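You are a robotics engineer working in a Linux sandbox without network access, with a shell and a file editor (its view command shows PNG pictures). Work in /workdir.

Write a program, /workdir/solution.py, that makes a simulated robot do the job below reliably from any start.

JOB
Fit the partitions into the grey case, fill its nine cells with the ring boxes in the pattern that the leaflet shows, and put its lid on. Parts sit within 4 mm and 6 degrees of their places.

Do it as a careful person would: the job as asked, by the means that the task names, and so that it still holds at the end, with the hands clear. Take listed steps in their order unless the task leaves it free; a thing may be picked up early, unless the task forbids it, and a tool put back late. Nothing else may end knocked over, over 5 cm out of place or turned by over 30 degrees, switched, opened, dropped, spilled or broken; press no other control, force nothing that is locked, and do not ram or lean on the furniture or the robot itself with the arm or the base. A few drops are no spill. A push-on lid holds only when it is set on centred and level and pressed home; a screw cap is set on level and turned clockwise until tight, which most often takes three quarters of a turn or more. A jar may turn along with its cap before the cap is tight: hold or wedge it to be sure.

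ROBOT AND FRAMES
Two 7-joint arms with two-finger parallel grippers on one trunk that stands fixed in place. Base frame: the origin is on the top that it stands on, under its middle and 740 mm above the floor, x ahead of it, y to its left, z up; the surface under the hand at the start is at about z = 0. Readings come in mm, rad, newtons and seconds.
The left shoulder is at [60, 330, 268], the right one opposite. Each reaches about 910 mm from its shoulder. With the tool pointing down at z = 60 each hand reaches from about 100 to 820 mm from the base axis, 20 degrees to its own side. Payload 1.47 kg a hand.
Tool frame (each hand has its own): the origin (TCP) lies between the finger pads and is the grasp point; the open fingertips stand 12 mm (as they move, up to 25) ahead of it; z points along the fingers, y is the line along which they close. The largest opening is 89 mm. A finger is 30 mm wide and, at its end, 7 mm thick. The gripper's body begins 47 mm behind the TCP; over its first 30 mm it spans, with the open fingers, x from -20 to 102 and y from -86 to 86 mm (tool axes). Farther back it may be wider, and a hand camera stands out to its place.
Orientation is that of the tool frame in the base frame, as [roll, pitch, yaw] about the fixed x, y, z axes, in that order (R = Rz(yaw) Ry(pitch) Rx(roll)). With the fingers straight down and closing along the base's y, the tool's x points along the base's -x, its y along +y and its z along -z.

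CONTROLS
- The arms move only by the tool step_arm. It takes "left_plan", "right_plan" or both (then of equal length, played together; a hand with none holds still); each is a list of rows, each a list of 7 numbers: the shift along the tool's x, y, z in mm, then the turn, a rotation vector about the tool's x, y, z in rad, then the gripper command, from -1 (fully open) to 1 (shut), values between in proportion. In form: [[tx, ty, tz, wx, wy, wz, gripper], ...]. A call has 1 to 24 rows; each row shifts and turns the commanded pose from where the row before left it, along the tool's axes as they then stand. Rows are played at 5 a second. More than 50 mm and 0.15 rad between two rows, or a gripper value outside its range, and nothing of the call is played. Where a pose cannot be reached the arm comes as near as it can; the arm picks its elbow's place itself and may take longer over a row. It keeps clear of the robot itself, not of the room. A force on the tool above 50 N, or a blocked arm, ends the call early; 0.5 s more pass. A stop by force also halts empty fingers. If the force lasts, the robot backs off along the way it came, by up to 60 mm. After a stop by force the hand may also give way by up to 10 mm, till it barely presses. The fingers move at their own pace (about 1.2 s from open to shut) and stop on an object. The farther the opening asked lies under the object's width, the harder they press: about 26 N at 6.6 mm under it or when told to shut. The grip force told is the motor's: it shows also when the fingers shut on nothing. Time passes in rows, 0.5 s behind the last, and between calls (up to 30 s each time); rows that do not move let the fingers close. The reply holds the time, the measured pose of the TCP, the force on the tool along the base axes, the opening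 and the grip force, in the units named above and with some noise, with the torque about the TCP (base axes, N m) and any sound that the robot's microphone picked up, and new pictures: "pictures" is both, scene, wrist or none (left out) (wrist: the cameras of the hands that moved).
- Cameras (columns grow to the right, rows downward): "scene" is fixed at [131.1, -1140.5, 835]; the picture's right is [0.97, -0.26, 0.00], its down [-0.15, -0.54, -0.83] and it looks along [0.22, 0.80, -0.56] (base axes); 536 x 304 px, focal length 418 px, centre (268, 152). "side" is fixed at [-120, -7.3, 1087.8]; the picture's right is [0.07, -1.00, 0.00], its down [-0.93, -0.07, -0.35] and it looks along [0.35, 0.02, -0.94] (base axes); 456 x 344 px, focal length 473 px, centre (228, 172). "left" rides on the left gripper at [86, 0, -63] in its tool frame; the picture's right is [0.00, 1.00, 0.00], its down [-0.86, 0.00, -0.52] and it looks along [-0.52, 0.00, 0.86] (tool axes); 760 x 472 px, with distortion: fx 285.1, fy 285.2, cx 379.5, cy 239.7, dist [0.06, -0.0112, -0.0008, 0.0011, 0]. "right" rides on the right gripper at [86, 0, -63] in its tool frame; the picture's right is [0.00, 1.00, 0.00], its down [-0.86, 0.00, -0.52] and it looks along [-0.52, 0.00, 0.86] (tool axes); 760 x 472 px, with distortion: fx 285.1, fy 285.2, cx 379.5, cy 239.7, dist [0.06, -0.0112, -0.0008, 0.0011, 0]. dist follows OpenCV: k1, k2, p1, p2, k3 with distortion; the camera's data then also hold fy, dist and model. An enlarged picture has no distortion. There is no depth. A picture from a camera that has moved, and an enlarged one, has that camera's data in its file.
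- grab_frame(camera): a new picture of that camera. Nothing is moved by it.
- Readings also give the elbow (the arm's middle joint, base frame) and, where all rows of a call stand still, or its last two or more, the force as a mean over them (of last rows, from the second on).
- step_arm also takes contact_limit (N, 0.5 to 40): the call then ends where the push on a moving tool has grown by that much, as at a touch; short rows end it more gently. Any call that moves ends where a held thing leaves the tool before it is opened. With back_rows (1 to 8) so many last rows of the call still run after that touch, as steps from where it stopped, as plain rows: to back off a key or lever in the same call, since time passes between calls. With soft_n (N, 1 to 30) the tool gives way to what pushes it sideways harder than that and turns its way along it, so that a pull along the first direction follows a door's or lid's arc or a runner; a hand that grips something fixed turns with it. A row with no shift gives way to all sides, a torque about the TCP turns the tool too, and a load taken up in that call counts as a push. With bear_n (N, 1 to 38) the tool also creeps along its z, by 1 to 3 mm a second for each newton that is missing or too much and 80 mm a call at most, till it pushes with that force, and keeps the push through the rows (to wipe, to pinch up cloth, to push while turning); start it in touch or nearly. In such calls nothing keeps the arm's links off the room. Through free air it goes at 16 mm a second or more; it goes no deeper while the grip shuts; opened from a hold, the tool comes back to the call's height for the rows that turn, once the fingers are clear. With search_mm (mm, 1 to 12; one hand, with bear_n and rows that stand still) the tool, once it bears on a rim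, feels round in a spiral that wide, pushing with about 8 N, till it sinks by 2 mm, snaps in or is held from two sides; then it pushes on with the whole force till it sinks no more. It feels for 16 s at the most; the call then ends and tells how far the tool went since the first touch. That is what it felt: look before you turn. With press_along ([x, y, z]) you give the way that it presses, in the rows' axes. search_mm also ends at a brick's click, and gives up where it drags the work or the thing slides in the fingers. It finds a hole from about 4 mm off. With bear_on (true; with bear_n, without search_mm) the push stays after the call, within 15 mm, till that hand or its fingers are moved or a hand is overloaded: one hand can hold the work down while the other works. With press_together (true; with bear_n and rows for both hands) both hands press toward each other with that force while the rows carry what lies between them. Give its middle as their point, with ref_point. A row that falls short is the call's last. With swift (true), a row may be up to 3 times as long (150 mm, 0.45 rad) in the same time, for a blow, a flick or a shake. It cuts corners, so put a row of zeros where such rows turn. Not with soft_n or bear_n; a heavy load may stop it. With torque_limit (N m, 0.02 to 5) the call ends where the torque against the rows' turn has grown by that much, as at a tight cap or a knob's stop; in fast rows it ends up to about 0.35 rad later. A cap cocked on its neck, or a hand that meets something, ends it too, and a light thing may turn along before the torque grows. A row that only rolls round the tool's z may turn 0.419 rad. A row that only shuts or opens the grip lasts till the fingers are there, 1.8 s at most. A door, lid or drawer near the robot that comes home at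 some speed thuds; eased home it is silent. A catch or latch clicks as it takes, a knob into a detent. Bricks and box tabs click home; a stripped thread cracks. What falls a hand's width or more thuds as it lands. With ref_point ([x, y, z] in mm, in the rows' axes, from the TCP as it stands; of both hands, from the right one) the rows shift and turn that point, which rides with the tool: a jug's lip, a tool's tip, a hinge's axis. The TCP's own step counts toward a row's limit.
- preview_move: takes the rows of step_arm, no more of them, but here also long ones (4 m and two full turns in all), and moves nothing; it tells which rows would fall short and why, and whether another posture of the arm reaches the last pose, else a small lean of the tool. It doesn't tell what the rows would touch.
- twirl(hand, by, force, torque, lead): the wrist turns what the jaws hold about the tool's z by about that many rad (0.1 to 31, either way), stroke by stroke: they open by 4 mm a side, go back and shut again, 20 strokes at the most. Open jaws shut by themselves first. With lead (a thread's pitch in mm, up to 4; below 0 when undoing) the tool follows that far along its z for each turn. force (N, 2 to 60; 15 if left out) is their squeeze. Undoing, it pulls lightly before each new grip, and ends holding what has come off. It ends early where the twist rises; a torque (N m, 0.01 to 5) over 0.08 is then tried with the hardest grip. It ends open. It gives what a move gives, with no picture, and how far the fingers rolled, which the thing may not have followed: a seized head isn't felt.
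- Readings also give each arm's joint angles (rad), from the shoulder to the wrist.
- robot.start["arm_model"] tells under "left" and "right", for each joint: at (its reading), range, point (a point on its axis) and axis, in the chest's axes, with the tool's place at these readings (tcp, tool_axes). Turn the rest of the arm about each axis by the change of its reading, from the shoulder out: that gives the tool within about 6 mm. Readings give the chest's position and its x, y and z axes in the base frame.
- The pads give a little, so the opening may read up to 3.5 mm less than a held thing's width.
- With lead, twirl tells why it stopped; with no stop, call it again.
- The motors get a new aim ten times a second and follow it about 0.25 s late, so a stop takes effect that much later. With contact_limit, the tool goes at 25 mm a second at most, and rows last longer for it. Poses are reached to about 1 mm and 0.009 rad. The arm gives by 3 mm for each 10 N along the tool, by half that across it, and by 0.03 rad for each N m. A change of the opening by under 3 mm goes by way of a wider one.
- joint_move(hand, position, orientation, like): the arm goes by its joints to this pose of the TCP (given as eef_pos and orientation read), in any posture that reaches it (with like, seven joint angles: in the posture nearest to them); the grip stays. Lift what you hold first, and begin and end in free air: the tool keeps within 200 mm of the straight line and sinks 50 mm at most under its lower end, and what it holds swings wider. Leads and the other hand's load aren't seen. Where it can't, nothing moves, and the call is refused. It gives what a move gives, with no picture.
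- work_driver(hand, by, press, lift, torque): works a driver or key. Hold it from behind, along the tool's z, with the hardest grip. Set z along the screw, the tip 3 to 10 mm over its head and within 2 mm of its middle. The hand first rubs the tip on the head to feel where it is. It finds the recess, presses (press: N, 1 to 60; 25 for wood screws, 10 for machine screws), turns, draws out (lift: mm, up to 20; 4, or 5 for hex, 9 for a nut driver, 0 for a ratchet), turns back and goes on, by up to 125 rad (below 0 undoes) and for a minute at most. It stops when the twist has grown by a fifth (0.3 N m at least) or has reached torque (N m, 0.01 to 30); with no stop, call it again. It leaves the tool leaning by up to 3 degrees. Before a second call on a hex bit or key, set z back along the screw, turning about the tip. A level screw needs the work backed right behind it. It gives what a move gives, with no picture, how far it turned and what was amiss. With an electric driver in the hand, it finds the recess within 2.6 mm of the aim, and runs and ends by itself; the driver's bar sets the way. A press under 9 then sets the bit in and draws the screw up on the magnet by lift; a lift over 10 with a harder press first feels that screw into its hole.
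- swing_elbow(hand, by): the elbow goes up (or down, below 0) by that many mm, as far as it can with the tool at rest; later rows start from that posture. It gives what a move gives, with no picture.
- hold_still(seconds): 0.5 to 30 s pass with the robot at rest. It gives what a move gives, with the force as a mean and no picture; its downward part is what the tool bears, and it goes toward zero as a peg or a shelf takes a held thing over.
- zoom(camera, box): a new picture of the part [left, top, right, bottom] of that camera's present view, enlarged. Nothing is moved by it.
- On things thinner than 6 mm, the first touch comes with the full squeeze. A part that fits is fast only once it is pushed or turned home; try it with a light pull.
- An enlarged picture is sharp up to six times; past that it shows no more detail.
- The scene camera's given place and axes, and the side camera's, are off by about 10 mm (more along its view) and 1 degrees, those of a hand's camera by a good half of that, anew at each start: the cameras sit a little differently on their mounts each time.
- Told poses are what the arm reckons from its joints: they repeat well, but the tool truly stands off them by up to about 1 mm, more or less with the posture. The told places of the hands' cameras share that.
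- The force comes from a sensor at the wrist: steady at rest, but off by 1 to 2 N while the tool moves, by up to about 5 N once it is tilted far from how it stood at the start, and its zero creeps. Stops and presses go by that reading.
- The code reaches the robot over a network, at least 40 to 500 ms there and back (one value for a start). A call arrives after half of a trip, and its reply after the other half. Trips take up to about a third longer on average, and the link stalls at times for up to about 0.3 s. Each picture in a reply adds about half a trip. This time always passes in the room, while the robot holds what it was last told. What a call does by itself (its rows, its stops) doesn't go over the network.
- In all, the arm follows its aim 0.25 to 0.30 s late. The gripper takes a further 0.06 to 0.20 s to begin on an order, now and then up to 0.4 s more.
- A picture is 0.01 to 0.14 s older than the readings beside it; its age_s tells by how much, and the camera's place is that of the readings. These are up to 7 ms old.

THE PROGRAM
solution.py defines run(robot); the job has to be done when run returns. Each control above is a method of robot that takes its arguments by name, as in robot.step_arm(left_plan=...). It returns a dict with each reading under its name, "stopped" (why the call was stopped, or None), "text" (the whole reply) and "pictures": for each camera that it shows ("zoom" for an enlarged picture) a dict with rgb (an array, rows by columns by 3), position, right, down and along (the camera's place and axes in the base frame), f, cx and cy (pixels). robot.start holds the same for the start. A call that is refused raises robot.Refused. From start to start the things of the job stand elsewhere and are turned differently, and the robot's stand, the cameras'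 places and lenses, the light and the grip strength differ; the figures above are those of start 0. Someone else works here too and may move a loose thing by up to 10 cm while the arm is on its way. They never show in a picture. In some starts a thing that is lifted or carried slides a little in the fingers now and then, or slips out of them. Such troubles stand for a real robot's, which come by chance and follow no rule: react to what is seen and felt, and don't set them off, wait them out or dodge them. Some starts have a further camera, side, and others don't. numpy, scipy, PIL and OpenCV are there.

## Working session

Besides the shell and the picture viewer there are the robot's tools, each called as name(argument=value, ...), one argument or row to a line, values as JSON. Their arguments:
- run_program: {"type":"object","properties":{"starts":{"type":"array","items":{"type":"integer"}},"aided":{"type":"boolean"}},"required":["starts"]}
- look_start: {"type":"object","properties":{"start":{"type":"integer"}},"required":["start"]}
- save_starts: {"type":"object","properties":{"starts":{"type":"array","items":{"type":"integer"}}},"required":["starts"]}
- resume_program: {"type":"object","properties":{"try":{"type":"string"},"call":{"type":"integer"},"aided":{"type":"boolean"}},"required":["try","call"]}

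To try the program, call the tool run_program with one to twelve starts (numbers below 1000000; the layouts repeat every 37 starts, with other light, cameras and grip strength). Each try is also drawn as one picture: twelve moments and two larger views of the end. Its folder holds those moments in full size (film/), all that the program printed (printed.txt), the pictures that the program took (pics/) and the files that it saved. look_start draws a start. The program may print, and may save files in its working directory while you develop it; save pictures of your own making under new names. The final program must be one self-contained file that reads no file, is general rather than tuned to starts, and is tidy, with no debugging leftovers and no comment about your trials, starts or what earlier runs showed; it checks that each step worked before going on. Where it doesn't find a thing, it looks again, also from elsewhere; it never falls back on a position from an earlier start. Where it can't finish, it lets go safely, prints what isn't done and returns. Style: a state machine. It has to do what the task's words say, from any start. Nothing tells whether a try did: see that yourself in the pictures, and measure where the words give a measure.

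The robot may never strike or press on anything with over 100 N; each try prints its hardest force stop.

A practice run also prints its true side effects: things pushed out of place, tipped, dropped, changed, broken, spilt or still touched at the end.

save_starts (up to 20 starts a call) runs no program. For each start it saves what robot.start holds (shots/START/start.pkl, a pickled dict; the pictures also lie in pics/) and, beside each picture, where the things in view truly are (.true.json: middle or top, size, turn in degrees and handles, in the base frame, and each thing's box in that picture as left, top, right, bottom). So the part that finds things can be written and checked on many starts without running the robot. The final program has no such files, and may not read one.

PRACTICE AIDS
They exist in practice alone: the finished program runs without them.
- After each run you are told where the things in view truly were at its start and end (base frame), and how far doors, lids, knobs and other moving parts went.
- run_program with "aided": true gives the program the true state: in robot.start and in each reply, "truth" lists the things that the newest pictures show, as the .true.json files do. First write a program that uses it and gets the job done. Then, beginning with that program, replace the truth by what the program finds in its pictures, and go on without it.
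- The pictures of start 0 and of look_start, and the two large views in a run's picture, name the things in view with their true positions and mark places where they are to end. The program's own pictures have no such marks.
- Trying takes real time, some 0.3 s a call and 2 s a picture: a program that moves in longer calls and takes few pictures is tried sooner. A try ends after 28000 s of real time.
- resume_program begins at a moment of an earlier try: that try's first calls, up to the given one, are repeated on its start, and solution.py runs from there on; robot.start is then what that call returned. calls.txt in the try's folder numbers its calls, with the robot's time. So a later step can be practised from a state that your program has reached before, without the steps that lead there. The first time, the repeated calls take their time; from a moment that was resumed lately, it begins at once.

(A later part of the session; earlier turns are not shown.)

View /workdir/runs/072_start893415/film.png

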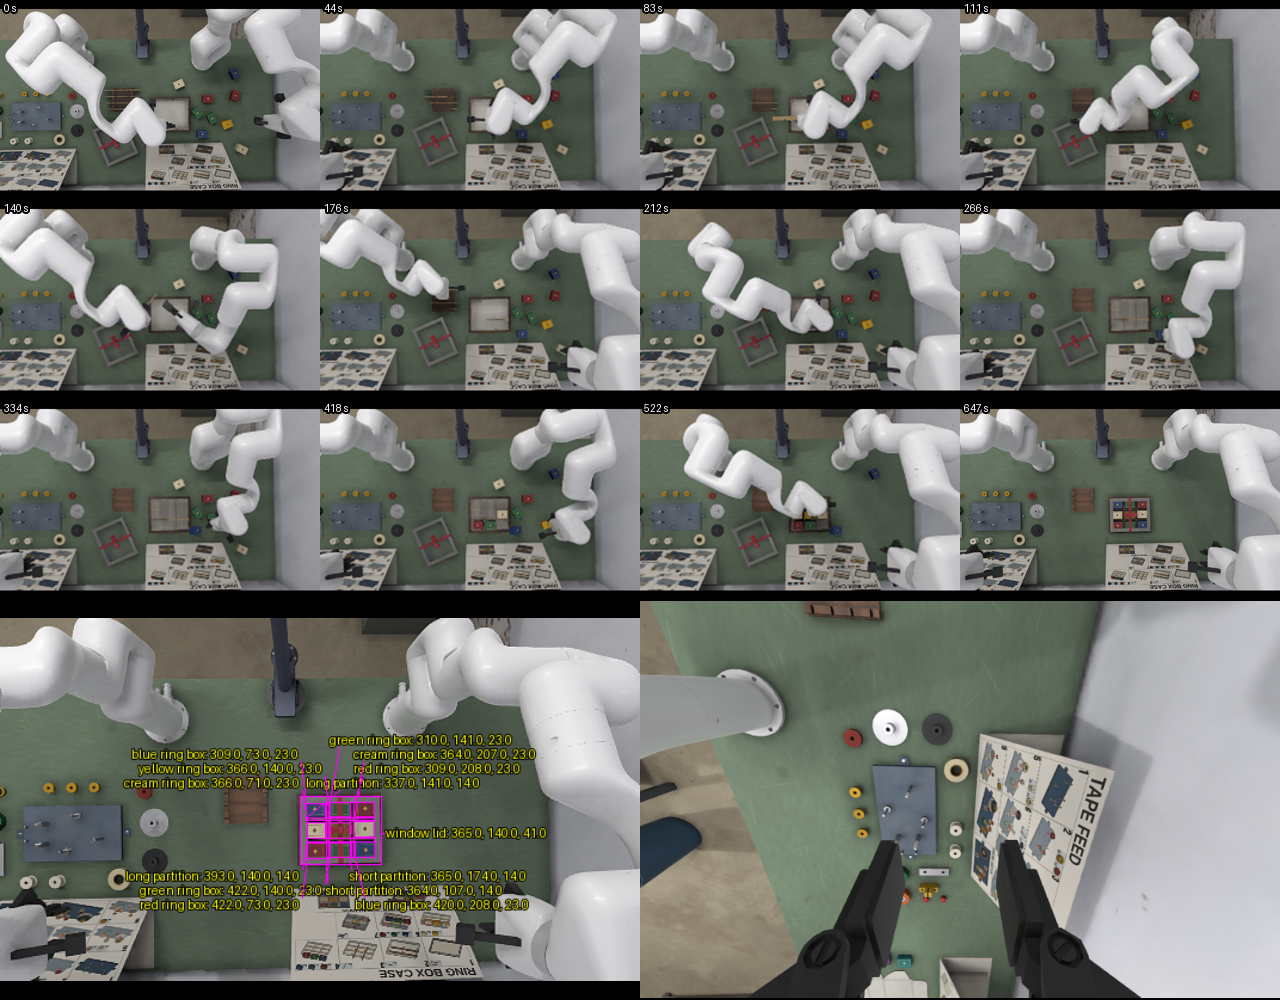

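```bash
cd /workdir && cmp solution.py runs/072_start893415/solution.py && echo same; wc -l solution.py; grep -nE "^(import|from) |open\(|pickle|truth|DEV|TODO|debug|trial" solution.py; grep -n "print(" solution.py
```

```text
same
2443 solution.py
2:import contextlib
3:import copy
4:import functools
5:import itertools
6:import math
8:import cv2
9:import numpy as np
10:from scipy.optimize import least_squares
11:from scipy.spatial.transform import Rotation
1369:def box_print(colour, scale=1.0):
1381:        return border + box_print(colour, scale) * int(eye[2] - HALF["box"][2] > 0.2 * np.linalg.norm(eye))
1416:    frame = np.array([np.vstack([edge.points + shift * edge.out for edge in box_print("red")[:4]])
1430:            fit = Fit([view], lambda eye: box_print(colour), start, (4, 4, 8, 0.03, 0.03, 0.1), (4, 3, 2))
1822:                print(f"{state.__name__}: {trouble}")
1829:        print("Not done: " + "; ".join(left) if left else "The case is packed and its lid is on.")
2051:            print("The case was not found.")
2080:            print("The leaflet could not be read.")
```

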